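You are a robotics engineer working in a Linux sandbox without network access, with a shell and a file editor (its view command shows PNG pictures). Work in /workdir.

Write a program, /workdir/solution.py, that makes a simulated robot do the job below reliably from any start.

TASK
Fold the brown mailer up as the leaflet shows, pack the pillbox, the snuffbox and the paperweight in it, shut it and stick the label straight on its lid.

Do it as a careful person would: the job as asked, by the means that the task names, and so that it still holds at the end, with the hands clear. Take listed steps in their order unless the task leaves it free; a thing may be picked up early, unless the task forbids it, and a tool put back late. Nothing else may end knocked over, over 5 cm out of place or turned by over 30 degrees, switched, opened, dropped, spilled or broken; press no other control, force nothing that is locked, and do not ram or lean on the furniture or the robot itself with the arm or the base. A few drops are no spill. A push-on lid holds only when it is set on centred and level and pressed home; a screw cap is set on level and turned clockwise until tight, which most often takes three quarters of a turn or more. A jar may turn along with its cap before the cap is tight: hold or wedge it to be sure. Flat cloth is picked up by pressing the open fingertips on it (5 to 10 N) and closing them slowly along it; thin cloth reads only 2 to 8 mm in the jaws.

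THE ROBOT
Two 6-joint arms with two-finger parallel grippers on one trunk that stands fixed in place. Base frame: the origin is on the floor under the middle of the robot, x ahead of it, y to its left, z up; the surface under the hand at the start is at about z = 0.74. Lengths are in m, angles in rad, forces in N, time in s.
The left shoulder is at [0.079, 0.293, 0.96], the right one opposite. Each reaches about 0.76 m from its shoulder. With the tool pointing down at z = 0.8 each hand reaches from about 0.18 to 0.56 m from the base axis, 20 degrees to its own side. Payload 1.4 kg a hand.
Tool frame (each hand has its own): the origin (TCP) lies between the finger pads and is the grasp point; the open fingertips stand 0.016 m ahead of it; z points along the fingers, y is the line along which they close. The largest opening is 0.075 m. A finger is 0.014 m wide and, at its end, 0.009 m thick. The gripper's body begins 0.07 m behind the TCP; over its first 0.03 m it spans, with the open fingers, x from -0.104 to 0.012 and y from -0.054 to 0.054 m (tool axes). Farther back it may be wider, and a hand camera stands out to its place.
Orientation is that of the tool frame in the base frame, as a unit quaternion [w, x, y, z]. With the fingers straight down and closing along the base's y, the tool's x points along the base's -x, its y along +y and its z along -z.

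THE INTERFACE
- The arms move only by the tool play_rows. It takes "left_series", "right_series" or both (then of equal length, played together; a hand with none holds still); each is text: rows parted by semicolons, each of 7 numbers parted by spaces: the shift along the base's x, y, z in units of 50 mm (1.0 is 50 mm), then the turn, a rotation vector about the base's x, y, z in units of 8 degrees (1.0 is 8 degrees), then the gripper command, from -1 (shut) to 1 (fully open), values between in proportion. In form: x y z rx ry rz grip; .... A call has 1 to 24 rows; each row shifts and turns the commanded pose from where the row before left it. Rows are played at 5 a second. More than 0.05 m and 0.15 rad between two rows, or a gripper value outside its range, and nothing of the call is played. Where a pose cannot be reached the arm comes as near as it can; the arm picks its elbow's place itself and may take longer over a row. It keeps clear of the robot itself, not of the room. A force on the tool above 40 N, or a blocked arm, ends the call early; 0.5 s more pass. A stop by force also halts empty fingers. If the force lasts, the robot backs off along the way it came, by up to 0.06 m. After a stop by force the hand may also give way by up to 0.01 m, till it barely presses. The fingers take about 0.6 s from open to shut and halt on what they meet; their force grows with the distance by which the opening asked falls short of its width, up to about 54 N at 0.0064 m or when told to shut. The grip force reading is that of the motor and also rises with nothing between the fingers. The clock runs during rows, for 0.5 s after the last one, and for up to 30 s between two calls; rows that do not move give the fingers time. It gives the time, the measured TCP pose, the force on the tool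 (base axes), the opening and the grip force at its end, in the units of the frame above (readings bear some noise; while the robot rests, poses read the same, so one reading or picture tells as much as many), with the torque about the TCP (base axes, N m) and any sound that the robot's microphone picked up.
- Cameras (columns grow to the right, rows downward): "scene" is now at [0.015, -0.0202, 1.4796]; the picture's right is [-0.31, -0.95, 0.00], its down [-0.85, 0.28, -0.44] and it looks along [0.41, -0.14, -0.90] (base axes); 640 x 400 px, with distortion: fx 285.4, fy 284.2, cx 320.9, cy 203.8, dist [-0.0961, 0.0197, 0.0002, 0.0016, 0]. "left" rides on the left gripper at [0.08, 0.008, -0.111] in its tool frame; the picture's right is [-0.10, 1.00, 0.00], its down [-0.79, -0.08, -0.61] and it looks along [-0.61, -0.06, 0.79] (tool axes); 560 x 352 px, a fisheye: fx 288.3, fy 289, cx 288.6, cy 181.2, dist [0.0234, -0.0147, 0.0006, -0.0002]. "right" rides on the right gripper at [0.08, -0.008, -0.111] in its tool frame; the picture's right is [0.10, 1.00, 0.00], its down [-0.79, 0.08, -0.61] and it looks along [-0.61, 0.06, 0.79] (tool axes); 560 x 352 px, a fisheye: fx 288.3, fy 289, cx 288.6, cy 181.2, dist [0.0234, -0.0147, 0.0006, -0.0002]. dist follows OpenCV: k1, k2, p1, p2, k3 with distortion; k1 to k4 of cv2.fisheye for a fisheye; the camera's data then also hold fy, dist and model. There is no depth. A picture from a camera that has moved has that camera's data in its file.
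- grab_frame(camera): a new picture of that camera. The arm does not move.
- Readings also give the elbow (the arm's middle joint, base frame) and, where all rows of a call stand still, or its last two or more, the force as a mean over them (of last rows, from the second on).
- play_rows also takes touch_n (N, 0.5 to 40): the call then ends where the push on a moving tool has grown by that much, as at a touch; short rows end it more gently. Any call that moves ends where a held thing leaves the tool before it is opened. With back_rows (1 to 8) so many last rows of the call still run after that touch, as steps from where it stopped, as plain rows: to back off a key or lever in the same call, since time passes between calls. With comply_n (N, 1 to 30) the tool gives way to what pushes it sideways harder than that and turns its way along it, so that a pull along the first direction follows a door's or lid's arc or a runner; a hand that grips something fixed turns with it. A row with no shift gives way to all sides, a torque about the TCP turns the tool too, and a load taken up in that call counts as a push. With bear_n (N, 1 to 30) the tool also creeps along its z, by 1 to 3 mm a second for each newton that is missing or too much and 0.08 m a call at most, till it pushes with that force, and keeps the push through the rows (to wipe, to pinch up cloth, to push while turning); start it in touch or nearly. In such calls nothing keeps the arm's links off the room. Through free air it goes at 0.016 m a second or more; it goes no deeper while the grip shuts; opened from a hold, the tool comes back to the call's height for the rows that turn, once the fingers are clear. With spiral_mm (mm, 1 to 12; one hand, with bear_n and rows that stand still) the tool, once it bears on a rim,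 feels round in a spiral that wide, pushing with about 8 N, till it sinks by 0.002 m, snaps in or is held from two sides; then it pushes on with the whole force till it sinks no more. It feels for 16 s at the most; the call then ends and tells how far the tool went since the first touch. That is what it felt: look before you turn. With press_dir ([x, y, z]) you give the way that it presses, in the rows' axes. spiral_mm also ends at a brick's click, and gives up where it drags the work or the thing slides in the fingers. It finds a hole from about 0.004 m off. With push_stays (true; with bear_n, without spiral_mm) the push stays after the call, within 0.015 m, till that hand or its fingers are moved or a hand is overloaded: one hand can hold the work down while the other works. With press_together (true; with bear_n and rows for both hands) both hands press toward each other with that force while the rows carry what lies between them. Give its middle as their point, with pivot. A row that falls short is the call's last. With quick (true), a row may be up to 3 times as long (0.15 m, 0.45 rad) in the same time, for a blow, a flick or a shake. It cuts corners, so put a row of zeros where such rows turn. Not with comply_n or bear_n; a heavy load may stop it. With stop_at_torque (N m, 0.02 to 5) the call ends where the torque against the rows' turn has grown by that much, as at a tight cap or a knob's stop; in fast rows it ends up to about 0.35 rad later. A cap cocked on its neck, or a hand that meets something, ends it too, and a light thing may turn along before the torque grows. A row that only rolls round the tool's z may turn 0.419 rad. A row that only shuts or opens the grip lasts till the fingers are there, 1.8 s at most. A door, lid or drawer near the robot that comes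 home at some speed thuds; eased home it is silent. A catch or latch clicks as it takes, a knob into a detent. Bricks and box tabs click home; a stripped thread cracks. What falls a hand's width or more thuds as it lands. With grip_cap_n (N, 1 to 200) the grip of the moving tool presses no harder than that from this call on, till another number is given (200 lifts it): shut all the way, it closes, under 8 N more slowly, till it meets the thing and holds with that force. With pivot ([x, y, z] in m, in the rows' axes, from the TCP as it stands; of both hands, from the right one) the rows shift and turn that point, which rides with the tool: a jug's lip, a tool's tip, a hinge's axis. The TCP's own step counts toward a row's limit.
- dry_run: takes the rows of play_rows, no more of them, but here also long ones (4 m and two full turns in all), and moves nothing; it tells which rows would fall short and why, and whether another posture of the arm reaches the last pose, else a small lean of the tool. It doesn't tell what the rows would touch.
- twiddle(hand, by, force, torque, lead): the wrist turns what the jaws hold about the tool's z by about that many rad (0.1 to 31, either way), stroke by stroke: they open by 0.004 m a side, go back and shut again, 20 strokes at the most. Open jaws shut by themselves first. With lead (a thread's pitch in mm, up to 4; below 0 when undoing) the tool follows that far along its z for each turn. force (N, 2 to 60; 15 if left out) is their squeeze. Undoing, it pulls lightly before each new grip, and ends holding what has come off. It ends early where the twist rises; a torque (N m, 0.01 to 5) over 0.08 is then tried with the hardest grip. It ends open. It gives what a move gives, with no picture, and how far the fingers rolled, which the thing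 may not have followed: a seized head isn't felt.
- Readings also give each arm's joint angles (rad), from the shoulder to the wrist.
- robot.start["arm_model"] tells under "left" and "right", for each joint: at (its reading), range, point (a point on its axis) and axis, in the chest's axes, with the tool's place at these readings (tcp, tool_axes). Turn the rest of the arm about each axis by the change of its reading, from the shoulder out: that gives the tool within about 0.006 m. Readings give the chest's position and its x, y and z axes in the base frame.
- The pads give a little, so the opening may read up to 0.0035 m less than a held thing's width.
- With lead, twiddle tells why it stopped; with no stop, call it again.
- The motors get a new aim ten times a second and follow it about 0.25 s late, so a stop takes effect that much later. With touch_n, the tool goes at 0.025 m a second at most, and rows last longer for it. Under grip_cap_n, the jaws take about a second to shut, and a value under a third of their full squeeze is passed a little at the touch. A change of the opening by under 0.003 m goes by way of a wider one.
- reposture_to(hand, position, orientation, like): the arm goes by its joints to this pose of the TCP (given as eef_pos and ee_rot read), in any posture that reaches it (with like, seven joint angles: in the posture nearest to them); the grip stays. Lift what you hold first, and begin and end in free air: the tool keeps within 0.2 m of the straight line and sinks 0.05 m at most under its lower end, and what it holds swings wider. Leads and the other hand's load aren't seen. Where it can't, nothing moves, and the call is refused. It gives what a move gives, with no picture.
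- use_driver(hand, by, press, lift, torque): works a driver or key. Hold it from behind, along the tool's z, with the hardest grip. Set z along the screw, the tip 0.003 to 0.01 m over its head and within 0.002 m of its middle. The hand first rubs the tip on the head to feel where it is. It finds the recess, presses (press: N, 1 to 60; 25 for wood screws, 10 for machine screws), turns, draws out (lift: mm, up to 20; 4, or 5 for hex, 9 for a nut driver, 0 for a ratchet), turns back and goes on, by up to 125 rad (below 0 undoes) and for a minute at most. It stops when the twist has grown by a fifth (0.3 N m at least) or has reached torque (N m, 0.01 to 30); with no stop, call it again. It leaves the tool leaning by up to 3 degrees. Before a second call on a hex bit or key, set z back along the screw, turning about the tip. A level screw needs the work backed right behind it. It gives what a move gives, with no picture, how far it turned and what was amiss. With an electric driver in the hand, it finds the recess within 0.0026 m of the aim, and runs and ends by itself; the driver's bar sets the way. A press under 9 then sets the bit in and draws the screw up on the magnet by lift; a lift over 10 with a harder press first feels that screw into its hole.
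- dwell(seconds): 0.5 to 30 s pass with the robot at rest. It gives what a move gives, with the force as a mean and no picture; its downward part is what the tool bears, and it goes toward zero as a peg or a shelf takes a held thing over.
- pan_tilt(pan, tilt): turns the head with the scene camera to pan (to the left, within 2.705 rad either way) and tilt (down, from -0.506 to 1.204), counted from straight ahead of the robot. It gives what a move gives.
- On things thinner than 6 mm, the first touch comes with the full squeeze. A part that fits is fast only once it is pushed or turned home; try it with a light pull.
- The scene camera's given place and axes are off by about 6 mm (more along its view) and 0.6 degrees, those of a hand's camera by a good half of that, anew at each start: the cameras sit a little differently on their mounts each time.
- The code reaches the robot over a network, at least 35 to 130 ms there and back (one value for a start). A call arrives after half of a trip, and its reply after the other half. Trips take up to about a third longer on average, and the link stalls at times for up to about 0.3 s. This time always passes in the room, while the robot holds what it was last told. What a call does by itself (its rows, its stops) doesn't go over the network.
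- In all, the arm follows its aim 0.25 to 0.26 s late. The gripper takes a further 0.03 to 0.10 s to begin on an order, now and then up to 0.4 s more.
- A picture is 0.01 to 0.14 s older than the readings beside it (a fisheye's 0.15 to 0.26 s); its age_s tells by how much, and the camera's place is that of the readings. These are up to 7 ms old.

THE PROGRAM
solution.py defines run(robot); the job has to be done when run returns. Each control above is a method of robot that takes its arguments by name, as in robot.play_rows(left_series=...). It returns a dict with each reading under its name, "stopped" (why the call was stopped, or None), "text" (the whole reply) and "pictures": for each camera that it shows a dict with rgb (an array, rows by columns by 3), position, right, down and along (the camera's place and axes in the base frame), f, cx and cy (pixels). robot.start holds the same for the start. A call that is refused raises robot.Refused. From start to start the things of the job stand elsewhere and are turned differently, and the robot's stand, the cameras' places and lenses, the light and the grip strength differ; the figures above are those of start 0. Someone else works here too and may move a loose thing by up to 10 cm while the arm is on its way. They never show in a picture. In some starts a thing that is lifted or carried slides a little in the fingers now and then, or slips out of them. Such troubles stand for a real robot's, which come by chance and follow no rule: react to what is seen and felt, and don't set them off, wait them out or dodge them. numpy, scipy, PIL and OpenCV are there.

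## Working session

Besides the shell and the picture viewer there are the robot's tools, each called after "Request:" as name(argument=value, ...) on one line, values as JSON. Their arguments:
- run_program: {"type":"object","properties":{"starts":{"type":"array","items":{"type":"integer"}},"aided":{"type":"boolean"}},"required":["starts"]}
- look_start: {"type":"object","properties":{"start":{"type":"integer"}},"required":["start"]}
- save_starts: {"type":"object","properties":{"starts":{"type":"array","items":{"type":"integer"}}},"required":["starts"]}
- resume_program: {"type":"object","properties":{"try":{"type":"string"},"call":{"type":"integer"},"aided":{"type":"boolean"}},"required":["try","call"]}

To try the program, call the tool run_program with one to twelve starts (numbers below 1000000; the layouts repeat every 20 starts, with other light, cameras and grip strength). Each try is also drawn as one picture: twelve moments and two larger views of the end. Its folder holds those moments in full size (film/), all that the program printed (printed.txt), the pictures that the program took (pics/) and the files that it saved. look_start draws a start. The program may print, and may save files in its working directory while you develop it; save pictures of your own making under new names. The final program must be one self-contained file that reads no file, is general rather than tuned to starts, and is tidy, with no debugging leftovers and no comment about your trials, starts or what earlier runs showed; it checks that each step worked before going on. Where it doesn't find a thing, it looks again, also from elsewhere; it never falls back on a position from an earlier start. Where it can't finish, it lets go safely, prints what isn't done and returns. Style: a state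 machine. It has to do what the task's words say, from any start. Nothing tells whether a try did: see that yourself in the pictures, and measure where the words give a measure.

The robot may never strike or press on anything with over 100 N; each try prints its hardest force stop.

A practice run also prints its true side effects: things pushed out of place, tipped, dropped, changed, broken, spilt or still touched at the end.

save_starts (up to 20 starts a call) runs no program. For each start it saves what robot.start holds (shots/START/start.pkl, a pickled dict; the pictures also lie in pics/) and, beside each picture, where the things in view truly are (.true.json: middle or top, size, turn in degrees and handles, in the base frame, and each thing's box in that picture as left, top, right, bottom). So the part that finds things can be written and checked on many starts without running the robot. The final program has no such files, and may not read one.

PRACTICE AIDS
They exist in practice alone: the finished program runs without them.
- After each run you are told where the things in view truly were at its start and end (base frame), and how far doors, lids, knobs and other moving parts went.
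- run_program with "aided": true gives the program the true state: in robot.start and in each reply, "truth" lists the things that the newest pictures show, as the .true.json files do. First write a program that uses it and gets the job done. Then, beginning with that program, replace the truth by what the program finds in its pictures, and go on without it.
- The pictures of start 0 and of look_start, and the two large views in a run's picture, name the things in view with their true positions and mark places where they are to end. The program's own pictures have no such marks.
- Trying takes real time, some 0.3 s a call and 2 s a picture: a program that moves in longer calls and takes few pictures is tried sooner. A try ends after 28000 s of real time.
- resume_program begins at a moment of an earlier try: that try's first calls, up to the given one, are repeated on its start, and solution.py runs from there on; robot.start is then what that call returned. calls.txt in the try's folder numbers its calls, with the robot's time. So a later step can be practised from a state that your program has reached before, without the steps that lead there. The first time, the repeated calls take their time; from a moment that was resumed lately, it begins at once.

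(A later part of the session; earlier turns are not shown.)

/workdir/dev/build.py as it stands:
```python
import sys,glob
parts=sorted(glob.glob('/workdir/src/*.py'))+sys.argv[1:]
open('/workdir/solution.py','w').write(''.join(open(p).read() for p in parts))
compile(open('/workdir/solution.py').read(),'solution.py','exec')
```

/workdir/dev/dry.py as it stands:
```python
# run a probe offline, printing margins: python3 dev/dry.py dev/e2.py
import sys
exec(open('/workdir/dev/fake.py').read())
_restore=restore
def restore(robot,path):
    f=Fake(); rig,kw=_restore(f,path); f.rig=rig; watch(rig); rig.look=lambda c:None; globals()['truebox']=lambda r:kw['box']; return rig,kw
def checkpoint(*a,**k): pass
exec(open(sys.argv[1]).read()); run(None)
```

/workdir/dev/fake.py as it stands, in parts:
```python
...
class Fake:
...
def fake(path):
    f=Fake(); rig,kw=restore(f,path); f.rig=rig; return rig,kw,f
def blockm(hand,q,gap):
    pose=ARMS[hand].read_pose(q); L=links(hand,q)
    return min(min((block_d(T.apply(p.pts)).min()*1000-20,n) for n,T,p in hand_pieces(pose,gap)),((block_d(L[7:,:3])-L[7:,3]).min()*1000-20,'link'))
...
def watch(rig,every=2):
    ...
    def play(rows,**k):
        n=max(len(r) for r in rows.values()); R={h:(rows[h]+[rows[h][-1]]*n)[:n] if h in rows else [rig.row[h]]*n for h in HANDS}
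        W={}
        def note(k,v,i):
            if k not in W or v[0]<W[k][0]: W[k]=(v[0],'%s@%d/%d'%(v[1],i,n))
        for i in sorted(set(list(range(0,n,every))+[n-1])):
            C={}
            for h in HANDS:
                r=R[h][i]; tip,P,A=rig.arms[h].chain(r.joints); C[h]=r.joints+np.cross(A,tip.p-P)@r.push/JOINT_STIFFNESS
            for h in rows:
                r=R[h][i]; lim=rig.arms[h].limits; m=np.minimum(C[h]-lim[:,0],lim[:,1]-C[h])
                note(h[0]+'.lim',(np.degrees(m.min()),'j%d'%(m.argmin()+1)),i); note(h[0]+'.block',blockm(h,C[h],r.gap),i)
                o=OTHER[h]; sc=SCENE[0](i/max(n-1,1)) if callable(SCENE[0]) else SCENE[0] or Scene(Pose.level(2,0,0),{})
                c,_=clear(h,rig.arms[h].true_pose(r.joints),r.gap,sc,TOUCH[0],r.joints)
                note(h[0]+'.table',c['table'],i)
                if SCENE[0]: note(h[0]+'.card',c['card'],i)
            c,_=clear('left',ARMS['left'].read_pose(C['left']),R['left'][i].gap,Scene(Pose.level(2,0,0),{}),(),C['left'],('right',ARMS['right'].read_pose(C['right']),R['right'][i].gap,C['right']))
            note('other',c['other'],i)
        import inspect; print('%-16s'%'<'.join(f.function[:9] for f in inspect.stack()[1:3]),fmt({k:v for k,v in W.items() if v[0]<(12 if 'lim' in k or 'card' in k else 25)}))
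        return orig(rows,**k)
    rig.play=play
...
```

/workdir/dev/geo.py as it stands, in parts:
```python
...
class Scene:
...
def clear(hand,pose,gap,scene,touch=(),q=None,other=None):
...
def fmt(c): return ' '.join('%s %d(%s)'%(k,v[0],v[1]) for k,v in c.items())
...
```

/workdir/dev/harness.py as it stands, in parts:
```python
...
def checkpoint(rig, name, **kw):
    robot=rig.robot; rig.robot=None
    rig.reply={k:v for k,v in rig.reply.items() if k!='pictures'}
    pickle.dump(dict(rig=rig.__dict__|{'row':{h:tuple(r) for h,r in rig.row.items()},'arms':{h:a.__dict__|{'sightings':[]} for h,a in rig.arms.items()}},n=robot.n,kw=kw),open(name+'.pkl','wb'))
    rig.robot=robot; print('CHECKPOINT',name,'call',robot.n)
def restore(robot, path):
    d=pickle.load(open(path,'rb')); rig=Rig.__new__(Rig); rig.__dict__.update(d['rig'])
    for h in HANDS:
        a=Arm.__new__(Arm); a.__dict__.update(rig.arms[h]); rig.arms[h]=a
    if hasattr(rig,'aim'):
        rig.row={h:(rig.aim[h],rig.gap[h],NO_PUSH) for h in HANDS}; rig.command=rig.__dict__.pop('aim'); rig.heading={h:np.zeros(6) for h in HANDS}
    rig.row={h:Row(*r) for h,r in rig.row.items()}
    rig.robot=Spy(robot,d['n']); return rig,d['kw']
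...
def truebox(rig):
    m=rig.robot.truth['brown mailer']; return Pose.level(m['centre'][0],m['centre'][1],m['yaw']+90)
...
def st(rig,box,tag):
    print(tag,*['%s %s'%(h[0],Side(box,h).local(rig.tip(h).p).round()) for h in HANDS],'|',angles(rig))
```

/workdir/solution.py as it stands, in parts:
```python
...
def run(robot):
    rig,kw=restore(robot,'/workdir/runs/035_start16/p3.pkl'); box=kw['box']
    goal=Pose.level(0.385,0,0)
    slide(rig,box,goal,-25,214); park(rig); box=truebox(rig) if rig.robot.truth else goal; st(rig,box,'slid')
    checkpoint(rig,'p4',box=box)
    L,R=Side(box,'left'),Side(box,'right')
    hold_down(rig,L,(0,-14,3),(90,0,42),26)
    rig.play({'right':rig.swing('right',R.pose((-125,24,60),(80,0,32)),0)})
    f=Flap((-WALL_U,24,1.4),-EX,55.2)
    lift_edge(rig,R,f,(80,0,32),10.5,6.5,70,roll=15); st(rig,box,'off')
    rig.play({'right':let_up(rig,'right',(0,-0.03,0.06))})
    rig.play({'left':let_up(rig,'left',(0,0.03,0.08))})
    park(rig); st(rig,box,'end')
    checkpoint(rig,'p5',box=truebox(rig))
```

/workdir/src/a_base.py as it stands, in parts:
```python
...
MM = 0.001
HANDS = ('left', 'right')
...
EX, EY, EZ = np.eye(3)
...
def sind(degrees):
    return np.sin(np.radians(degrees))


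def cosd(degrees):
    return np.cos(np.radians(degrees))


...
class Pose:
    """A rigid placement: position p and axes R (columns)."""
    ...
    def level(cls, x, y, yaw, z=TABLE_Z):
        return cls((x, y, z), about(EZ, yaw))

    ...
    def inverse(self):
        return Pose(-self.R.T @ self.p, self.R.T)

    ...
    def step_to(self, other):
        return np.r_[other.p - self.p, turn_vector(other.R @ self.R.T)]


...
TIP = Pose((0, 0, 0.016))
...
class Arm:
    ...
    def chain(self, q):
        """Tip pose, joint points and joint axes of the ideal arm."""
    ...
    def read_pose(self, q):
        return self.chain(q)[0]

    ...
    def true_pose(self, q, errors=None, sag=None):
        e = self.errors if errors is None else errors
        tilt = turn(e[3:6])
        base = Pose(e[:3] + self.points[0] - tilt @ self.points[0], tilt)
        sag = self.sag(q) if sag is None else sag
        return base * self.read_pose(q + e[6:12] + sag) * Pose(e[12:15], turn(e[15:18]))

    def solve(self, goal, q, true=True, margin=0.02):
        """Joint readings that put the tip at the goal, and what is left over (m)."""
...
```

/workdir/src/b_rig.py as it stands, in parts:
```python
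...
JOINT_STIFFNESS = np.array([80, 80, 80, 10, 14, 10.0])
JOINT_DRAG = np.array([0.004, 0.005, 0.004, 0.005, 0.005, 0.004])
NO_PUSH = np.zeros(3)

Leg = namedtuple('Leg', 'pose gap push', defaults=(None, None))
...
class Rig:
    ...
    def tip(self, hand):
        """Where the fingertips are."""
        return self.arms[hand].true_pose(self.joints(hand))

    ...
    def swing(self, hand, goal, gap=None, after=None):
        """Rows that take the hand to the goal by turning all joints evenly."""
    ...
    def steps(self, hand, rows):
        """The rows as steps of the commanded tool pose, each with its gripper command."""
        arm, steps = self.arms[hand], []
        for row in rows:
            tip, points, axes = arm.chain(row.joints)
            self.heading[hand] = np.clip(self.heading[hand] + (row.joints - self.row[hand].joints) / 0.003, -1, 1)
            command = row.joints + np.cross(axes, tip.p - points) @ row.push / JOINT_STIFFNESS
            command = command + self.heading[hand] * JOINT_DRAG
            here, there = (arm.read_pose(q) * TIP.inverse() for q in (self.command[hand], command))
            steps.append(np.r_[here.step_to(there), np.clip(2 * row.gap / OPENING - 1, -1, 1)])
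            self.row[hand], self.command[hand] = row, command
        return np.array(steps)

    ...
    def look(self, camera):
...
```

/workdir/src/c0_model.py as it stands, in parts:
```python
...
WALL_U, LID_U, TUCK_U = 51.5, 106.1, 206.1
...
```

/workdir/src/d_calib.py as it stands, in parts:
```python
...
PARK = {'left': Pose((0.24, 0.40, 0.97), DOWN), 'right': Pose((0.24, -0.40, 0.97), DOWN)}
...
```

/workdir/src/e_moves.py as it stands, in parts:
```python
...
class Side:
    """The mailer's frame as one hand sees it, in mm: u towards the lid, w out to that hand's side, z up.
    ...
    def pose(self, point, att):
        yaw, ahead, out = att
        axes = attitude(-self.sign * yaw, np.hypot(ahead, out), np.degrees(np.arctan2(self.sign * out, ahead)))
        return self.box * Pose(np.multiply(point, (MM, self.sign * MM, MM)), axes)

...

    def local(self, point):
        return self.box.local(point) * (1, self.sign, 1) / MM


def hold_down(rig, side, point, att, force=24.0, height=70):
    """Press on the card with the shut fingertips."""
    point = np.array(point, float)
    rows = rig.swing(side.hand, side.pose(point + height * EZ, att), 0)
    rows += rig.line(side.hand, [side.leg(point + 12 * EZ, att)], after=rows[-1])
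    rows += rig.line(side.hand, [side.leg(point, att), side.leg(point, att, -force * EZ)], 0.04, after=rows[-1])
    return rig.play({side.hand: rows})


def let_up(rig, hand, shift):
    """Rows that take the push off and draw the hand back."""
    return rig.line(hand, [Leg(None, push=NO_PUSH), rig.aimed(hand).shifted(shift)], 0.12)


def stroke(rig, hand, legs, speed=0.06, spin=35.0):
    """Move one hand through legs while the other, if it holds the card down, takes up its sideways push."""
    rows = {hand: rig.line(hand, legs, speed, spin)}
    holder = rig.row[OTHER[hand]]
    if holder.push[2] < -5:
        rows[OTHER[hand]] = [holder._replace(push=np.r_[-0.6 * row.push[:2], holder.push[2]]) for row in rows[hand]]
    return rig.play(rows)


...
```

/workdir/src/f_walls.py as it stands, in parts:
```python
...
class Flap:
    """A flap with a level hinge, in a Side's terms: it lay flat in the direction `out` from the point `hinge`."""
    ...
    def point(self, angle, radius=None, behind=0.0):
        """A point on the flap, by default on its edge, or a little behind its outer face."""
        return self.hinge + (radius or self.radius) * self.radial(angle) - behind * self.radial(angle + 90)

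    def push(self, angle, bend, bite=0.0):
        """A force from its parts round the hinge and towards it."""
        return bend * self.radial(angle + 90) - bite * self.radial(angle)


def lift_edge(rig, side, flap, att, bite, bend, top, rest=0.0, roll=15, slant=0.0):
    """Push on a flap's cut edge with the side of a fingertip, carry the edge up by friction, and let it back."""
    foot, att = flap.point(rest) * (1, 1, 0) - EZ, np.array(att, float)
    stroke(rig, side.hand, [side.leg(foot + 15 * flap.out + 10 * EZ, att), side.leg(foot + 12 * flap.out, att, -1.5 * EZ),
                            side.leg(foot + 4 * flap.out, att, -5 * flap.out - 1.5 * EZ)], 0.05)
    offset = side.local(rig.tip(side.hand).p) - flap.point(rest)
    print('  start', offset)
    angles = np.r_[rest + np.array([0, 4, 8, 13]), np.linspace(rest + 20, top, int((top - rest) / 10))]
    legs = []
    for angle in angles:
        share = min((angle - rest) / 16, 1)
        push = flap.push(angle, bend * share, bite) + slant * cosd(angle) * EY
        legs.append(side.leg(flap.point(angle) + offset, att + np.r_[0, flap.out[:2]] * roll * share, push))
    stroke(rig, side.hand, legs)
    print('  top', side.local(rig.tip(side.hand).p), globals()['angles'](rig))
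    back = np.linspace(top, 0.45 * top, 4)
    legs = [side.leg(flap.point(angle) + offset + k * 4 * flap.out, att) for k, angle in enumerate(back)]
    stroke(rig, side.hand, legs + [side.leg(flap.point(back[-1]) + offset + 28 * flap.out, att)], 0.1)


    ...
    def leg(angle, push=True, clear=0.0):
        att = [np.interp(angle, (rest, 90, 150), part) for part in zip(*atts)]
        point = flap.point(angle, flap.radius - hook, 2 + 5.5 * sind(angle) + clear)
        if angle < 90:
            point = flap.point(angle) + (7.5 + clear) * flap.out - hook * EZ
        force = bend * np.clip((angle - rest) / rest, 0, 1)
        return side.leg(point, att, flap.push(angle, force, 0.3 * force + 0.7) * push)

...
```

```bash
cd /workdir && python3 - <<'E'
s=open('dev/fake.py').read()
s=s.replace("            note('other',c['other'],i)\n","            note('other',c['other'],i)\n            l,r=R['left'][i],R['right'][i]; c,_=clear('left',rig.arms['left'].true_pose(l.joints),l.gap,Scene(Pose.level(2,0,0),{}),(),l.joints,('right',rig.arms['right'].true_pose(r.joints),r.gap,r.joints)); note('real',(c['other'][0]+15,c['other'][1]),i)\n")
open('dev/fake.py','w').write(s)
E
cat >> dev/harness.py <<'E'
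def park(rig):
    rig.play({h:rig.swing(h,PARK[h]) for h in HANDS}); rig.look('scene')
E
cat > dev/e2.py <<'E'
def run(robot):
    rig,kw=restore(robot,'/workdir/runs/036_start16/p4.pkl'); box=kw['box']
    L,R=Side(box,'left'),Side(box,'right')
    att=(80,0,32)
    hold_down(rig,L,(0,-14,3),(90,0,42),26)
    rig.play({'right':rig.swing('right',R.pose((-125,24,60),att),0)})
    f=Flap((-WALL_U,24,1.4),-EX,55.2)
    lift_edge(rig,R,f,att,10.5,6.5,70,roll=15); st(rig,box,'off')
    rig.play({'right':let_up(rig,'right',(0,-0.03,0.06))})
    rig.play({'left':let_up(rig,'left',(0,0.03,0.08))})
    park(rig); st(rig,box,'end')
    checkpoint(rig,'p5',box=truebox(rig))
E
python3 dev/dry.py dev/e2.py; sed -i 's/att=(80,0,32)/att=(100,0,22)/; s/(0,-14,3),(90,0,42)/(6,-14,3),(90,0,42)/' dev/e2.py;  python3 dev/dry.py dev/e2.py
```

```text
hold_down<run    l.table 17(cam@22/30)
run<<module>     other 7(body@14/15) real 8(body@14/15)
stroke<lift_edge l.table 17(cam@0/10) other -1(body@8/10) real -12(body@9/10)
  start [-4.  -0.  -2.4]
stroke<lift_edge l.table 17(cam@0/12) other -3(body@0/12) real -12(body@0/12)
  top [-74.4  24.   50.9] 
stroke<lift_edge r.block 23(body@7/8) l.table 17(cam@0/8) other 0(body@6/8) real -8(body@2/8)
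off l [  0. -14.   3.] r [-131.   24.   28.] | 
run<<module>     r.block 23(body@0/4) other 2(body@0/4) real 7(body@0/4)
run<<module>     l.table 17(cam@0/11) other 2(body@10/11) real 14(body@10/11)
park<run         l.lim 10(j4@14/15) r.lim 9(j4@12/15)
end l [-156.  397.  230.] r [-128.  403.  230.] | 
hold_down<run    l.table 17(cam@22/30)
run<<module>     other 8(body@14/15) real 16(body@12/15)
stroke<lift_edge r.block 22(body@4/10) l.table 17(cam@0/10) other -9(body@8/10) real 15(body@9/10)
  start [-4.   0.  -2.4]
stroke<lift_edge l.table 17(cam@0/12) other -11(link@0/12) real 4(body@11/12)
  top [-74.4  24.   50.9] 
stroke<lift_edge r.block 17(body@7/8) l.table 17(cam@0/8) other -2(body@6/8) real -5(body@4/8)
off l [  6. -14.   3.] r [-131.   24.   28.] | 
run<<module>     r.block 17(body@0/4) other 8(body@0/4)
run<<module>     l.table 17(cam@0/11) other 14(body@8/11)
park<run         l.lim 10(j4@14/15) r.lim 9(j4@14/15) other 13(body@0/15)
end l [-156.  397.  230.] r [-128.  403.  230.] | 
```

```bash
cd /workdir && cat >> dev/fake.py <<'E'
EMPTY=Scene(Pose.level(2,0,0),{})
def cmdq(h,leg,q=None):
    q=ARMS[h].solve(leg.pose,ARMS[h].home if q is None else q,true=False)[0]; tip,P,A=ARMS[h].chain(q)
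    return q,q+np.cross(A,tip.p-P)@(NO_PUSH if leg.push is None else leg.push)/JOINT_STIFFNESS
def pair(l,r):
    "real and commanded clearance of two legs (left, right)"
    (ql,cl),(qr,cr)=cmdq('left',l),cmdq('right',r); gl,gr=l.gap or 0,r.gap or 0
    f=lambda a,b:clear('left',ARMS['left'].read_pose(a),gl,EMPTY,(),a,('right',ARMS['right'].read_pose(b),gr,b))[0]['other'][0]+15
    return f(ql,qr),f(cl,cr)
def solo(h,leg,sc,touch=()):
    q,c=cmdq(h,leg); o,_=clear(h,leg.pose,leg.gap or 0,sc,touch,q); o['block']=blockm(h,c,leg.gap or 0); return o
E
cat > dev/g1.py <<'E'
exec(open('/workdir/dev/fake.py').read())
box=Pose.level(0.385,0,0);L,R=Side(box,'left'),Side(box,'right')
sc=Scene(box,{'back':86})
f=Flap((-WALL_U,24,1.4),-EX,55.2)
for hp,hatt in (((0,-14,3),(90,0,42)),((0,-5,3),(90,0,42)),((0,-5,3),(80,-5,42)),((0,0,3),(75,-10,45)),((0,5,3),(90,0,45))):
  H=L.leg(hp,hatt,(-6,0,-26)); print(hp,hatt,fmt(solo('left',H,sc)))
  for att in ((100,0,22),(115,0,20),(115,0,30),(125,0,25)):
    out=[]
    for a in (0,20,50,70):
      s=min(a/16,1); W=R.leg(f.point(a)+(-7,0,-2),np.add(att,(0,-15*s,0)),f.push(a,6.5*s,10.5))
      o=solo('right',W,sc); out.append('%d/%d b%d r%d'%(*pair(H,W),o['block'][0],o['reach'][0]))
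    print('    ',att,' | '.join(out))
E
python3 dev/g1.py
```

```text
(0, -14, 3) (90, 0, 42) reach 54(j5) card -30(link) table 17(cam) block 57(body)
     (100, 0, 22) 12/7 b67 r47 | 29/17 b45 r38 | 11/23 b52 r41 | 1/25 b56 r44
     (115, 0, 20) 15/0 b46 r46 | 26/15 b25 r37 | 10/16 b32 r41 | 3/17 b36 r44
     (115, 0, 30) 20/21 b46 r37 | 31/28 b29 r28 | 15/40 b34 r32 | 10/42 b34 r35
     (125, 0, 25) 21/20 b36 r39 | 29/22 b16 r31 | 13/37 b21 r34 | 9/39 b24 r37
(0, -5, 3) (90, 0, 42) reach 54(j5) card -32(link) table 17(cam) block 57(body)
     (100, 0, 22) 12/14 b67 r47 | 29/23 b45 r38 | 13/29 b52 r41 | 4/32 b56 r44
     (115, 0, 20) 17/7 b46 r46 | 29/20 b25 r37 | 15/22 b32 r41 | 9/24 b36 r44
     (115, 0, 30) 24/29 b46 r37 | 34/31 b29 r28 | 19/46 b34 r32 | 14/46 b34 r35
     (125, 0, 25) 21/26 b36 r39 | 29/27 b16 r31 | 15/41 b21 r34 | 11/45 b24 r37
(0, -5, 3) (80, -5, 42) reach 57(j5) card -22(link) table 16(cam) block 45(body)
     (100, 0, 22) 17/16 b67 r47 | 37/24 b45 r38 | 21/32 b52 r41 | 7/37 b56 r44
     (115, 0, 20) 22/8 b46 r46 | 35/16 b25 r37 | 20/21 b32 r41 | 8/25 b36 r44
     (115, 0, 30) 24/31 b46 r37 | 37/31 b29 r28 | 22/41 b34 r32 | 14/48 b34 r35
     (125, 0, 25) 24/24 b36 r39 | 38/24 b16 r31 | 23/38 b21 r34 | 13/42 b24 r37
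(0, 0, 3) (75, -10, 45) reach 52(j3) card -8(link) table 6(cam) block 23(cam)
     (100, 0, 22) 14/33 b67 r47 | 39/40 b45 r38 | 24/47 b52 r41 | 8/49 b56 r44
     (115, 0, 20) 24/21 b46 r46 | 38/28 b25 r37 | 23/37 b32 r41 | 12/43 b36 r44
     (115, 0, 30) 26/43 b46 r37 | 41/38 b29 r28 | 28/50 b34 r32 | 18/58 b34 r35
     (125, 0, 25) 25/37 b36 r39 | 41/35 b16 r31 | 26/46 b21 r34 | 14/53 b24 r37
(0, 5, 3) (90, 0, 45) reach 50(j5) card -33(link) table 10(cam) block 54(body)
     (100, 0, 22) 14/30 b67 r47 | 32/33 b45 r38 | 18/44 b52 r41 | 9/44 b56 r44
     (115, 0, 20) 20/22 b46 r46 | 33/29 b25 r37 | 20/36 b32 r41 | 14/39 b36 r44
     (115, 0, 30) 26/39 b46 r37 | 37/43 b29 r28 | 25/52 b34 r32 | 20/49 b34 r35
     (125, 0, 25) 27/34 b36 r39 | 34/39 b16 r31 | 21/50 b21 r34 | 18/42 b24 r37
```

```bash
cd /workdir && python3 - <<'E'
s=open('src/e_moves.py').read()
s=s.replace('''def hold_down(rig, side, point, att, force=24.0, height=70):
    """Press on the card with the shut fingertips."""
    point = np.array(point, float)
    rows = rig.swing(side.hand, side.pose(point + height * EZ, att), 0)''','''def tilted(yaw, lean):
    """The attitude of a hand that leans towards its camera, so that its two fingertips stay level."""
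    return yaw, -lean * cosd(yaw), lean * sind(yaw)


def hold_down(rig, side, point, att, force=24.0, gap=0, height=70):
    """Press on the card with the fingertips."""
    point = np.array(point, float)
    rows = rig.swing(side.hand, side.pose(point + height * EZ, att), gap * MM)''')
open('src/e_moves.py','w').write(s)
E
cat > dev/e2.py <<'E'
def run(robot):
    rig,kw=restore(robot,'/workdir/runs/036_start16/p4.pkl'); box=kw['box']
    L,R=Side(box,'left'),Side(box,'right')
    att=(113,0,28)
    hold_down(rig,L,(0,2,3),tilted(75,41),26,40); st(rig,box,'hold')
    rig.play({'right':rig.swing('right',R.pose((-125,22,60),att),0)})
    f=Flap((-WALL_U,22,1.4),-EX,55.2)
    lift_edge(rig,R,f,att,10.5,6.5,65,roll=15,slant=-1); st(rig,box,'off')
    rig.play({'right':let_up(rig,'right',(0,-0.03,0.06))})
    rig.play({'left':let_up(rig,'left',(0,0.03,0.08))})
    park(rig); st(rig,box,'end')
    checkpoint(rig,'p5',box=truebox(rig))
E
python3 dev/dry.py dev/e2.py && python3 dev/build.py dev/harness.py dev/e2.py
```

```text
hold_down<run    l.table 20(cam@22/29)
hold l [0. 2. 3.] r [-128.  403.  230.] | 
run<<module>     other 10(body@16/17)
stroke<lift_edge r.block 3(body@6/10) l.table 20(cam@0/10) other 3(body@8/10) real 22(body@9/10)
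  start [-4.   0.  -2.4]
stroke<lift_edge l.block 21(tip@6/11) l.table 20(cam@0/11) other 8(link@4/11) real 12(body@10/11)
  top [-78.8  22.   49. ] 
stroke<lift_edge r.block 6(body@7/8) l.table 20(cam@0/8) other 2(body@6/8) real -2(body@2/8)
off l [0. 2. 3.] r [-132.   22.   26.] | 
run<<module>     r.block 6(body@0/4) other 10(body@0/4)
run<<module>     l.table 20(cam@0/11)
park<run         l.lim 10(j4@14/17) r.lim 9(j4@16/17)
end l [-156.  397.  230.] r [-128.  403.  230.] | 
```

Request:
resume_program(try="036_start16", call=90, aided=true)

```text
start 16: the program ran to its end; ended at 208 s after 10 calls; force stops 0; side effects: none; picture: runs/037_start16/film.png
truly, at the start (base frame, m): brown mailer middle [0.369, -0.034, 0.741], turned -101.0 degrees; pillbox middle [0.295, 0.306, 0.751], turned -124.0 degrees; brown mailer inside top [0.373, -0.035, 0.743], turned -101.0 degrees; snuffbox middle [0.502, 0.289, 0.751], turned -43.0 degrees; paperweight middle [0.364, 0.264, 0.751], turned -109.0 degrees; label middle [0.346, -0.382, 0.815], turned -68.0 degrees; label feeder middle [0.388, -0.365, 0.777], turned -68.0 degrees; brown mailer left front ear middle [0.316, 0.096, 0.741], turned to -0.0 degrees (shut 90.0, open 0.0); brown mailer left inner wall middle [0.406, 0.149, 0.741], turned to -0.0 degrees (shut 90.0, open 0.0); brown mailer left wall top middle [0.4, 0.12, 0.741], turned to -0.0 degrees (shut 90.0, open 0.0); brown mailer left outer wall middle [0.394, 0.09, 0.741], turned to -0.0 degrees (shut 90.0, open 0.0); brown mailer front wall middle [0.292, -0.018, 0.741], turned to 0.0 degrees (shut 90.0, open 0.0); brown mailer left back ear middle [0.469, 0.066, 0.741], turned to 0.0 degrees (shut 90.0, open 0.0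); brown mailer right inner wall middle [0.333, -0.217, 0.741], turned to 0.0 degrees (shut 90.0, open 0.0); brown mailer back wall middle [0.447, -0.049, 0.741], turned to -0.0 degrees (shut 90.0, open 0.0); brown mailer right wall top middle [0.339, -0.188, 0.741], turned to -0.0 degrees (shut 90.0, open 0.0)
truly, at the end (base frame, m): brown mailer middle [0.382, -0.003, 0.741], turned -92.0 degrees; pillbox middle [0.295, 0.306, 0.751], turned -124.0 degrees; brown mailer inside top [0.386, -0.003, 0.743], turned -92.0 degrees; snuffbox middle [0.502, 0.289, 0.751], turned -43.0 degrees; paperweight middle [0.364, 0.264, 0.751], turned -109.0 degrees; label middle [0.346, -0.382, 0.815], turned -68.0 degrees; label feeder middle [0.388, -0.365, 0.777], turned -68.0 degrees; brown mailer right inner wall middle [0.375, -0.19, 0.742], turned to -0.0 degrees (shut 90.0, open 0.0); brown mailer left inner wall middle [0.39, 0.184, 0.742], turned to -0.0 degrees (shut 90.0, open 0.0); brown mailer right wall top middle [0.376, -0.16, 0.742], turned to -0.0 degrees (shut 90.0, open 0.0); brown mailer right front ear middle [0.3, -0.117, 0.742], turned to 0.0 degrees (shut 90.0, open 0.0); brown mailer left wall top middle [0.389, 0.154, 0.742], turned to 0.4 degrees (shut 90.0, open 0.0); brown mailer right lid wing middle [0.448, -0.112, 0.845], turned to 10.7 degrees (shut 90.0, open 0.0); brown mailer left front ear middle [0.31, 0.117, 0.742], turned to 1.3 degrees (shut 90.0, open 0.0); brown mailer right outer wall middle [0.377, -0.129, 0.742], turned to 0.1 degrees (shut 90.0, open 0.0); brown mailer left outer wall middle [0.387, 0.123, 0.742], turned to 0.3 degrees (shut 90.0, open 0.0)
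truly, parts that move: brown mailer left front ear turns from 90 (shut) to 0 (open) degrees: -0 at the start, -0 to 1.4 on the way, 1.3 at the end; brown mailer left inner wall turns from 90 (shut) to 0 (open) degrees: -0 at the start, -0 to -0 on the way, -0 at the end; brown mailer left wall top turns from 90 (shut) to 0 (open) degrees: -0 at the start, -0 to 0.9 on the way, 0.4 at the end; brown mailer left outer wall turns from 90 (shut) to 0 (open) degrees: -0 at the start, -0 to 0.3 on the way, 0.3 at the end; brown mailer front wall turns from 90 (shut) to 0 (open) degrees: 0 at the start, 0 to 0 on the way, 0 at the end; brown mailer left back ear turns from 90 (shut) to 0 (open) degrees: 0 at the start, -2.7 to 0 on the way, -2.7 at the end; brown mailer right inner wall turns from 90 (shut) to 0 (open) degrees: 0 at the start, -0.1 to 0 on the way, -0 at the end; brown mailer back wall turns from 90 (shut) to 0 (open) degrees: -0 at the start, -0 to 77.6 on the way, 77.6 at the end
   [call 92] stopped in row 5 (left hand): the arm was blocked (hand on something outside); the commanded pose is now the measured one ['stopped in row 5 (left hand): the arm was blocked (hand on something outside); the commanded pose is now the measured one']
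hold l [ 4. -4.  8.] r [-130.  403.  230.] | B=77 LBe=-2 LFe=1 Llidw=2 lid=1 RBe=-1 | box [382  -3 741] -2 t0
  start [-14.    2.4   0.3]
  top [-55.6  30.1  60.2] B=77 LBe=-2 LFe=1 lid=1 RBe=-1 | box [382  -3 741] -2 t0
off l [-1. -0.  5.] r [-142.   25.   26.] | B=77 LBe=-2 LFe=1 lid=1 RBe=-1 | box [382  -3 741] -2 t0
end l [-169.  405.  219.] r [-129.  402.  228.] | LFe=1 Rlidw=10 | box [382  -3 741] -2 t0
CHECKPOINT p5 call 100
```

```bash
cd /workdir && cat > dev/g1.py <<'E'
exec(open('/workdir/dev/fake.py').read())
box=Pose.level(0.382,0,-2);L,R=Side(box,'left'),Side(box,'right')
def lagof(h,leg):
    q,c=cmdq(h,leg); a=ARMS[h]; s=(a.read_pose(q)*TIP.inverse()).step_to(a.read_pose(c)*TIP.inverse()); return '%s |%d| rot %.2f dq %s'%(s[:3]*1000,np.linalg.norm(s[:3])*1000,np.linalg.norm(s[3:]),(c-q)*57.3)
print('036 ok',lagof('left',L.leg((0,-14,3),(90,0,42),(0,0,-26))))
print('036 ok',lagof('left',L.leg((0,-14,3),(90,0,42),(-6,0,-26))))
print('037 no',lagof('left',L.leg((0,2,3),tilted(75,41),(0,0,-26))))
print('pusher',lagof('right',R.leg((-115,22,3),(113,0,28),(10.5,0,0))))
print('pusher',lagof('right',R.leg((-115,22,3),(113,-15,28),(12,0,4))))
print('pusher',lagof('right',R.leg((-115,22,3),(90,0,0),(14,0,0))))
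E
python3 dev/g1.py; grep -l "blocked" runs/*/printed.txt; grep -h -B2 -A1 "blocked" runs/0[12]*/printed.txt | cut -c1-260 | head -40
```

```text
036 ok [-84.5  82.9 -76.4] |140| rot 0.45 dq [ 0.   7.9  4.7 12.   7.2  0. ]
036 ok [-130.2   96.1  -74.4] |178| rot 0.60 dq [ 1.3  8.7  6.2 18.7  4.3  1.5]
037 no [-100.5   88.8  -75.5] |153| rot 0.50 dq [ 0.   7.7  4.8 15.6  5.1  0. ]
pusher [61.9 20.3 30.5] |71| rot 0.26 dq [-2.2 -1.  -2.1 -8.9  6.5 -2.4]
pusher [63.2 26.1 51.2] |85| rot 0.30 dq [ -2.5  -1.8  -2.5 -10.2   7.9  -3. ]
pusher [73.2 24.1 18.4] |79| rot 0.28 dq [ -2.9  -1.1  -2.1 -10.4   9.   -3.5]
runs/020_start16/printed.txt
runs/037_start16/printed.txt
push [-109.2  -23.4    2.1] F[-6.1 -0.1  0.7] T-0.7 w0.3 box [369 -34 741] -11 t0
(0, 5, 10) [-103.4  -22.1   11.8] F[-13.7  -2.4  -1.8] T4.2 w10.0 box [369 -34 741] -11 t0
   [call 59] stopped in row 1 (right hand): the arm was blocked (hand on something outside); the commanded pose is now the measured one ['stopped in row 1 (right hand): the arm was blocked (hand on something outside); the commanded pose is now the measured one
(15,) [-120.   -29.2   14.5] F[ 0.3 -0.1  0.3] T-0.3 w-0.6 box [369 -36 742] -11 t0
```

```bash
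cd /workdir
python3 - <<'E'
s=open('src/b_rig.py').read()
s=s.replace('''            command = row.joints + np.cross(axes, tip.p - points) @ row.push / JOINT_STIFFNESS
            command = command + self.heading[hand] * JOINT_DRAG
''','''            lead = np.cross(axes, tip.p - points) @ row.push / JOINT_STIFFNESS
            command = row.joints + lead / max(1.0, np.abs(lead).max() / MOST_LEAD) + self.heading[hand] * JOINT_DRAG
''').replace("NO_PUSH = np.zeros(3)\n","MOST_LEAD = 0.22\nNO_PUSH = np.zeros(3)\n")
open('src/b_rig.py','w').write(s)
s=open('src/e_moves.py').read()
s=s.replace('''    def local(self, point):
''','''    def reach(self, att, direction):
        """How far the shut, rounded fingertips stand out from the tip point in this direction."""
        x, y, z = self.pose((0, 0, 0), att).R.T @ self.box.R @ np.multiply(direction, (1, self.sign, 1))
        return 2 * abs(x) + 4.5 * abs(y) + 3 * (1 - z)

    def local(self, point):
''')
open('src/e_moves.py','w').write(s)
E
cat > dev/opt.py <<'E'
exec(open('/workdir/dev/fake.py').read())
NEED=dict(reach=8,card=7,table=10,block=8,lag=0,real=16,cmd=10)
def margins(states):
    "states: list of (scene, {hand:(leg,touch)}) -> worst margins beyond NEED"
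    W={}
    def note(k,v,i,tag=''):
        m=v-NEED[k.split('.')[-1]]
        if k not in W or m<W[k][0]: W[k]=(m,v,'%s@%d'%(tag,i))
    cache={}
    for i,(sc,hs) in enumerate(states):
        Q={}
        for h,(leg,touch) in hs.items():
            if id(leg) not in cache: cache[id(leg)]=cmdq(h,leg)
            q,c=Q[h]=cache[id(leg)]; g=leg.gap or 0
            o,_=clear(h,leg.pose,g,sc,touch,q); o['block']=blockm(h,c,g)
            lim=ARMS[h].limits; m=np.minimum(c-lim[:,0],lim[:,1]-c); o['reach']=min(o['reach'],(np.degrees(m.min()),'c%d'%(m.argmin()+1)))
            for k,v in o.items(): note(h[0]+'.'+k,v[0],i,v[1])
            note(h[0]+'.lag',(12.6-np.degrees(np.abs(c-q).max()))*4,i)
        if len(hs)==2:
            gl,gr=hs['left'][0].gap or 0,hs['right'][0].gap or 0
            f=lambda a,b:clear('left',ARMS['left'].read_pose(a),gl,EMPTY,(),a,('right',ARMS['right'].read_pose(b),gr,b))[0]['other']
            for k,n in ((0,'real'),(1,'cmd')):
                o=f(Q['left'][k],Q['right'][k]); note(n,o[0]+15,i,o[1])
    return W
def show(W,below=15): return ' '.join('%s %d(%s)'%(k,v[1],v[2]) for k,v in sorted(W.items(),key=lambda kv:kv[1][0]) if v[0]<below)
def optimise(make,x0,sig,lo=None,hi=None,n=150,cost=lambda x:0,seed=0):
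    rng=np.random.default_rng(seed); x0=np.array(x0,float); sig=np.array(sig,float)
    def score(x):
        W=margins(make(x)); m=np.array([v[0] for v in W.values()]); return -4*np.log(np.exp(-np.clip(m,-200,40)/4).sum())-cost(x),W
    best,(bs,bW)=x0,score(x0); s=1.0
    for k in range(n):
        x=best+s*sig*rng.standard_normal(len(sig))*(rng.random(len(sig))<0.6)
        if lo is not None: x=np.clip(x,lo,hi)
        v,W=score(x)
        if v>bs: best,bs,bW=x,v,W; s=min(s*1.3,1.5)
        else: s=max(s*0.96,0.25)
    print('best %.1f'%bs,best.round(),show(bW)); return best
E
cat > dev/g1.py <<'E'
exec(open('/workdir/dev/opt.py').read())
import time; t=time.time()
box=Pose.level(0.39,0,0);L,R=Side(box,'left'),Side(box,'right')
sc=Scene(box,{'back':83})
def make(x):
    hu,hw,hy,hl,pw,py,pl=x
    H=L.leg((hu,hw,3),tilted(hy,hl),(-2,0,-20),40); f=Flap((-WALL_U,pw,1.4),-EX,55.2); S=[]
    for a in (0,16,45):
        s=min(a/16,1); S.append((sc,{'left':(H,()),'right':(R.leg(f.point(a)+(-8,0,-1),(py,-15*s,pl),f.push(a,6.5*s,12)),())}))
    return S
optimise(make,(0,2,80,38,22,108,32),(5,4,6,4,3,5,4),(-30,-15,50,10,19,80,0),(15,12,110,50,30,125,45),n=120)
print(time.time()-t)
E
python3 dev/g1.py
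```

```text
best -2.6 [-15.  11.  73.  32.  27. 125.  40.] r.lag 0(@1) l.lag 3(@0) cmd 15(body@0) l.card 13(body/lid@0) real 23(body@2) r.reach 19(j3@1) r.table 24(cam@0)
8.663150548934937
```

```bash
cd /workdir && python3 - <<'E'
s=open('src/f_walls.py').read()
s=s.replace('''    foot, att = flap.point(rest) * (1, 1, 0) - EZ, np.array(att, float)
    stroke(rig, side.hand, [side.leg(foot + 15 * flap.out + 10 * EZ, att), side.leg(foot + 12 * flap.out, att, -1.5 * EZ),
                            side.leg(foot + 4 * flap.out, att, -5 * flap.out - 1.5 * EZ)], 0.05)
''','''    att = np.array(att, float)
    foot = flap.point(rest) * (1, 1, 0) + side.reach(att, -flap.out) * flap.out + (side.reach(att, -EZ) - 1) * EZ
    stroke(rig, side.hand, [side.leg(foot + 8 * flap.out + 10 * EZ, att), side.leg(foot + 5 * flap.out, att, -1.5 * EZ),
                            side.leg(foot - 2 * flap.out, att, -3 * flap.out - 1.5 * EZ),
                            side.leg(foot, att, slant * EY - 0.85 * bite * flap.out - 1.5 * EZ)], 0.04)
''')
open('src/f_walls.py','w').write(s)
s=open('src/e_moves.py').read()
s=s.replace("-0.6 * row.push[:2]","-0.25 * row.push[:2]")
open('src/e_moves.py','w').write(s)
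E
cat > dev/e2.py <<'E'
def run(robot):
    rig,kw=restore(robot,'/workdir/runs/036_start16/p4.pkl'); box=kw['box']
    L,R=Side(box,'left'),Side(box,'right')
    att=(118,0,38)
    hold_down(rig,L,(-10,2,3),tilted(75,35),21,44); st(rig,box,'hold')
    rig.play({'right':rig.swing('right',R.pose((-125,22,60),att),0)})
    f=Flap((-WALL_U,22,1.4),-EX,55.2)
    lift_edge(rig,R,f,att,12,6.5,50,roll=15,slant=-1.5); st(rig,box,'off')
    rig.play({'right':let_up(rig,'right',(0,-0.03,0.06))})
    rig.play({'left':let_up(rig,'left',(0,0.03,0.08))})
    park(rig); st(rig,box,'end')
    checkpoint(rig,'p5',box=truebox(rig))
E
python3 dev/dry.py dev/e2.py && python3 dev/build.py dev/harness.py dev/e2.py
```

```text
hold_down<run    
hold l [-10.   2.   3.] r [-128.  403.  230.] | 
run<<module>     r.block 19(body@17/18) other 4(body@16/18) real 18(body@14/18)
stroke<lift_edge r.block -5(body@8/12) other -13(body@11/12) real 21(body@10/12)
  start [-7.9  0.   0.6]
stroke<lift_edge other -13(body@0/9) real 17(body@8/9)
  top [-94.9  22.   44.3] 
stroke<lift_edge r.block -2(body@7/8) other -6(body@4/8) real 5(body@2/8)
off l [-10.   2.   3.] r [-138.   22.   23.] | 
run<<module>     r.block -2(body@0/4) other 13(body@0/4)
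run<<module>     
park<run         l.lim 10(j4@14/18) r.lim 9(j4@17/18)
end l [-156.  397.  230.] r [-128.  403.  230.] | 
```

Request:
resume_program(try="036_start16", call=90, aided=true)

```text
start 16: the program ran to its end; ended at 205 s after 10 calls; force stops 0; side effects: none; picture: runs/038_start16/film.png
truly, at the start (base frame, m): brown mailer middle [0.369, -0.034, 0.741], turned -101.0 degrees; pillbox middle [0.295, 0.306, 0.751], turned -124.0 degrees; brown mailer inside top [0.373, -0.035, 0.743], turned -101.0 degrees; snuffbox middle [0.502, 0.289, 0.751], turned -43.0 degrees; paperweight middle [0.364, 0.264, 0.751], turned -109.0 degrees; label middle [0.346, -0.382, 0.815], turned -68.0 degrees; label feeder middle [0.388, -0.365, 0.777], turned -68.0 degrees; brown mailer left front ear middle [0.316, 0.096, 0.741], turned to -0.0 degrees (shut 90.0, open 0.0); brown mailer left inner wall middle [0.406, 0.149, 0.741], turned to -0.0 degrees (shut 90.0, open 0.0); brown mailer left wall top middle [0.4, 0.12, 0.741], turned to -0.0 degrees (shut 90.0, open 0.0); brown mailer left outer wall middle [0.394, 0.09, 0.741], turned to -0.0 degrees (shut 90.0, open 0.0); brown mailer front wall middle [0.292, -0.018, 0.741], turned to 0.0 degrees (shut 90.0, open 0.0); brown mailer left back ear middle [0.469, 0.066, 0.741], turned to 0.0 degrees (shut 90.0, open 0.0); brown mailer right inner wall middle [0.333, -0.217, 0.741], turned to 0.0 degrees (shut 90.0, open 0.0); brown mailer back wall middle [0.447, -0.049, 0.741], turned to -0.0 degrees (shut 90.0, open 0.0); brown mailer right wall top middle [0.339, -0.188, 0.741], turned to -0.0 degrees (shut 90.0, open 0.0)
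truly, at the end (base frame, m): brown mailer middle [0.359, 0.03, 0.741], turned -92.0 degrees; pillbox middle [0.295, 0.306, 0.751], turned -124.0 degrees; brown mailer inside top [0.363, 0.029, 0.743], turned -92.0 degrees; snuffbox middle [0.502, 0.289, 0.751], turned -43.0 degrees; paperweight middle [0.364, 0.265, 0.751], turned -109.0 degrees; label middle [0.346, -0.382, 0.815], turned -68.0 degrees; label feeder middle [0.388, -0.365, 0.777], turned -68.0 degrees; brown mailer right inner wall middle [0.353, -0.157, 0.742], turned to 0.0 degrees (shut 90.0, open 0.0); brown mailer left inner wall middle [0.365, 0.216, 0.742], turned to -0.0 degrees (shut 90.0, open 0.0); brown mailer right lid wing middle [0.432, -0.079, 0.844], turned to 10.6 degrees (shut 90.0, open 0.0); brown mailer right wall top middle [0.354, -0.127, 0.742], turned to -0.0 degrees (shut 90.0, open 0.0); brown mailer left front ear middle [0.285, 0.149, 0.742], turned to 1.0 degrees (shut 90.0, open 0.0); brown mailer left wall top middle [0.364, 0.186, 0.742], turned to 0.4 degrees (shut 90.0, open 0.0); brown mailer right outer wall middle [0.355, -0.096, 0.742], turned to 0.2 degrees (shut 90.0, open 0.0); brown mailer right front ear middle [0.278, -0.085, 0.742], turned to 0.0 degrees (shut 90.0, open 0.0); brown mailer right back ear middle [0.414, -0.09, 0.767], turned to -1.2 degrees (shut 90.0, open 0.0)
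truly, parts that move: brown mailer left front ear turns from 90 (shut) to 0 (open) degrees: -0 at the start, -0 to 1.3 on the way, 1 at the end; brown mailer left inner wall turns from 90 (shut) to 0 (open) degrees: -0 at the start, -0 to -0 on the way, -0 at the end; brown mailer left wall top turns from 90 (shut) to 0 (open) degrees: -0 at the start, -0 to 0.4 on the way, 0.4 at the end; brown mailer left outer wall turns from 90 (shut) to 0 (open) degrees: -0 at the start, -0 to 0.6 on the way, 0.1 at the end; brown mailer front wall turns from 90 (shut) to 0 (open) degrees: 0 at the start, 0 to 0.2 on the way, 0.2 at the end; brown mailer left back ear turns from 90 (shut) to 0 (open) degrees: 0 at the start, -2.7 to 0 on the way, -2.7 at the end; brown mailer right inner wall turns from 90 (shut) to 0 (open) degrees: 0 at the start, 0 to 0 on the way, 0 at the end; brown mailer back wall turns from 90 (shut) to 0 (open) degrees: -0 at the start, -0 to 77.6 on the way, 74.4 at the end
hold l [-17.   5.  -1.] r [-131.  404.  230.] | B=77 LBe=-2 LFe=1 lid=1 RBe=-1 | box [382  -2 741] -2 t0
  start [ 36.2 -17.1  27.4]
   [call 95] None ['right hand out of reach, approached as far as the arm can: row 3 (row 3: the arm would meet the other arm; short by 0.011 m and 0.017 rad)']
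  top [-67.    9.5  29.8] B=77 LBe=-2 LFe=1 RBe=-1 | box [383  -2 741] -2 t0
   [call 96] None ['right hand out of reach, approached as far as the arm can: row 1 (row 1: the arm would meet the other arm; short by 0.018 m and 0.035 rad)']
off l [-16.   4.  -1.] r [-68.   9.  30.] | B=77 LBe=-2 LFe=1 RBe=-1 | box [383  -2 741] -2 t0
end l [-240.  454.  175.] r [-82. 385. 262.] | LFe=1 RBe=-1 Rlidw=10 | box [359  30 741] -2 t0
CHECKPOINT p5 call 100
```

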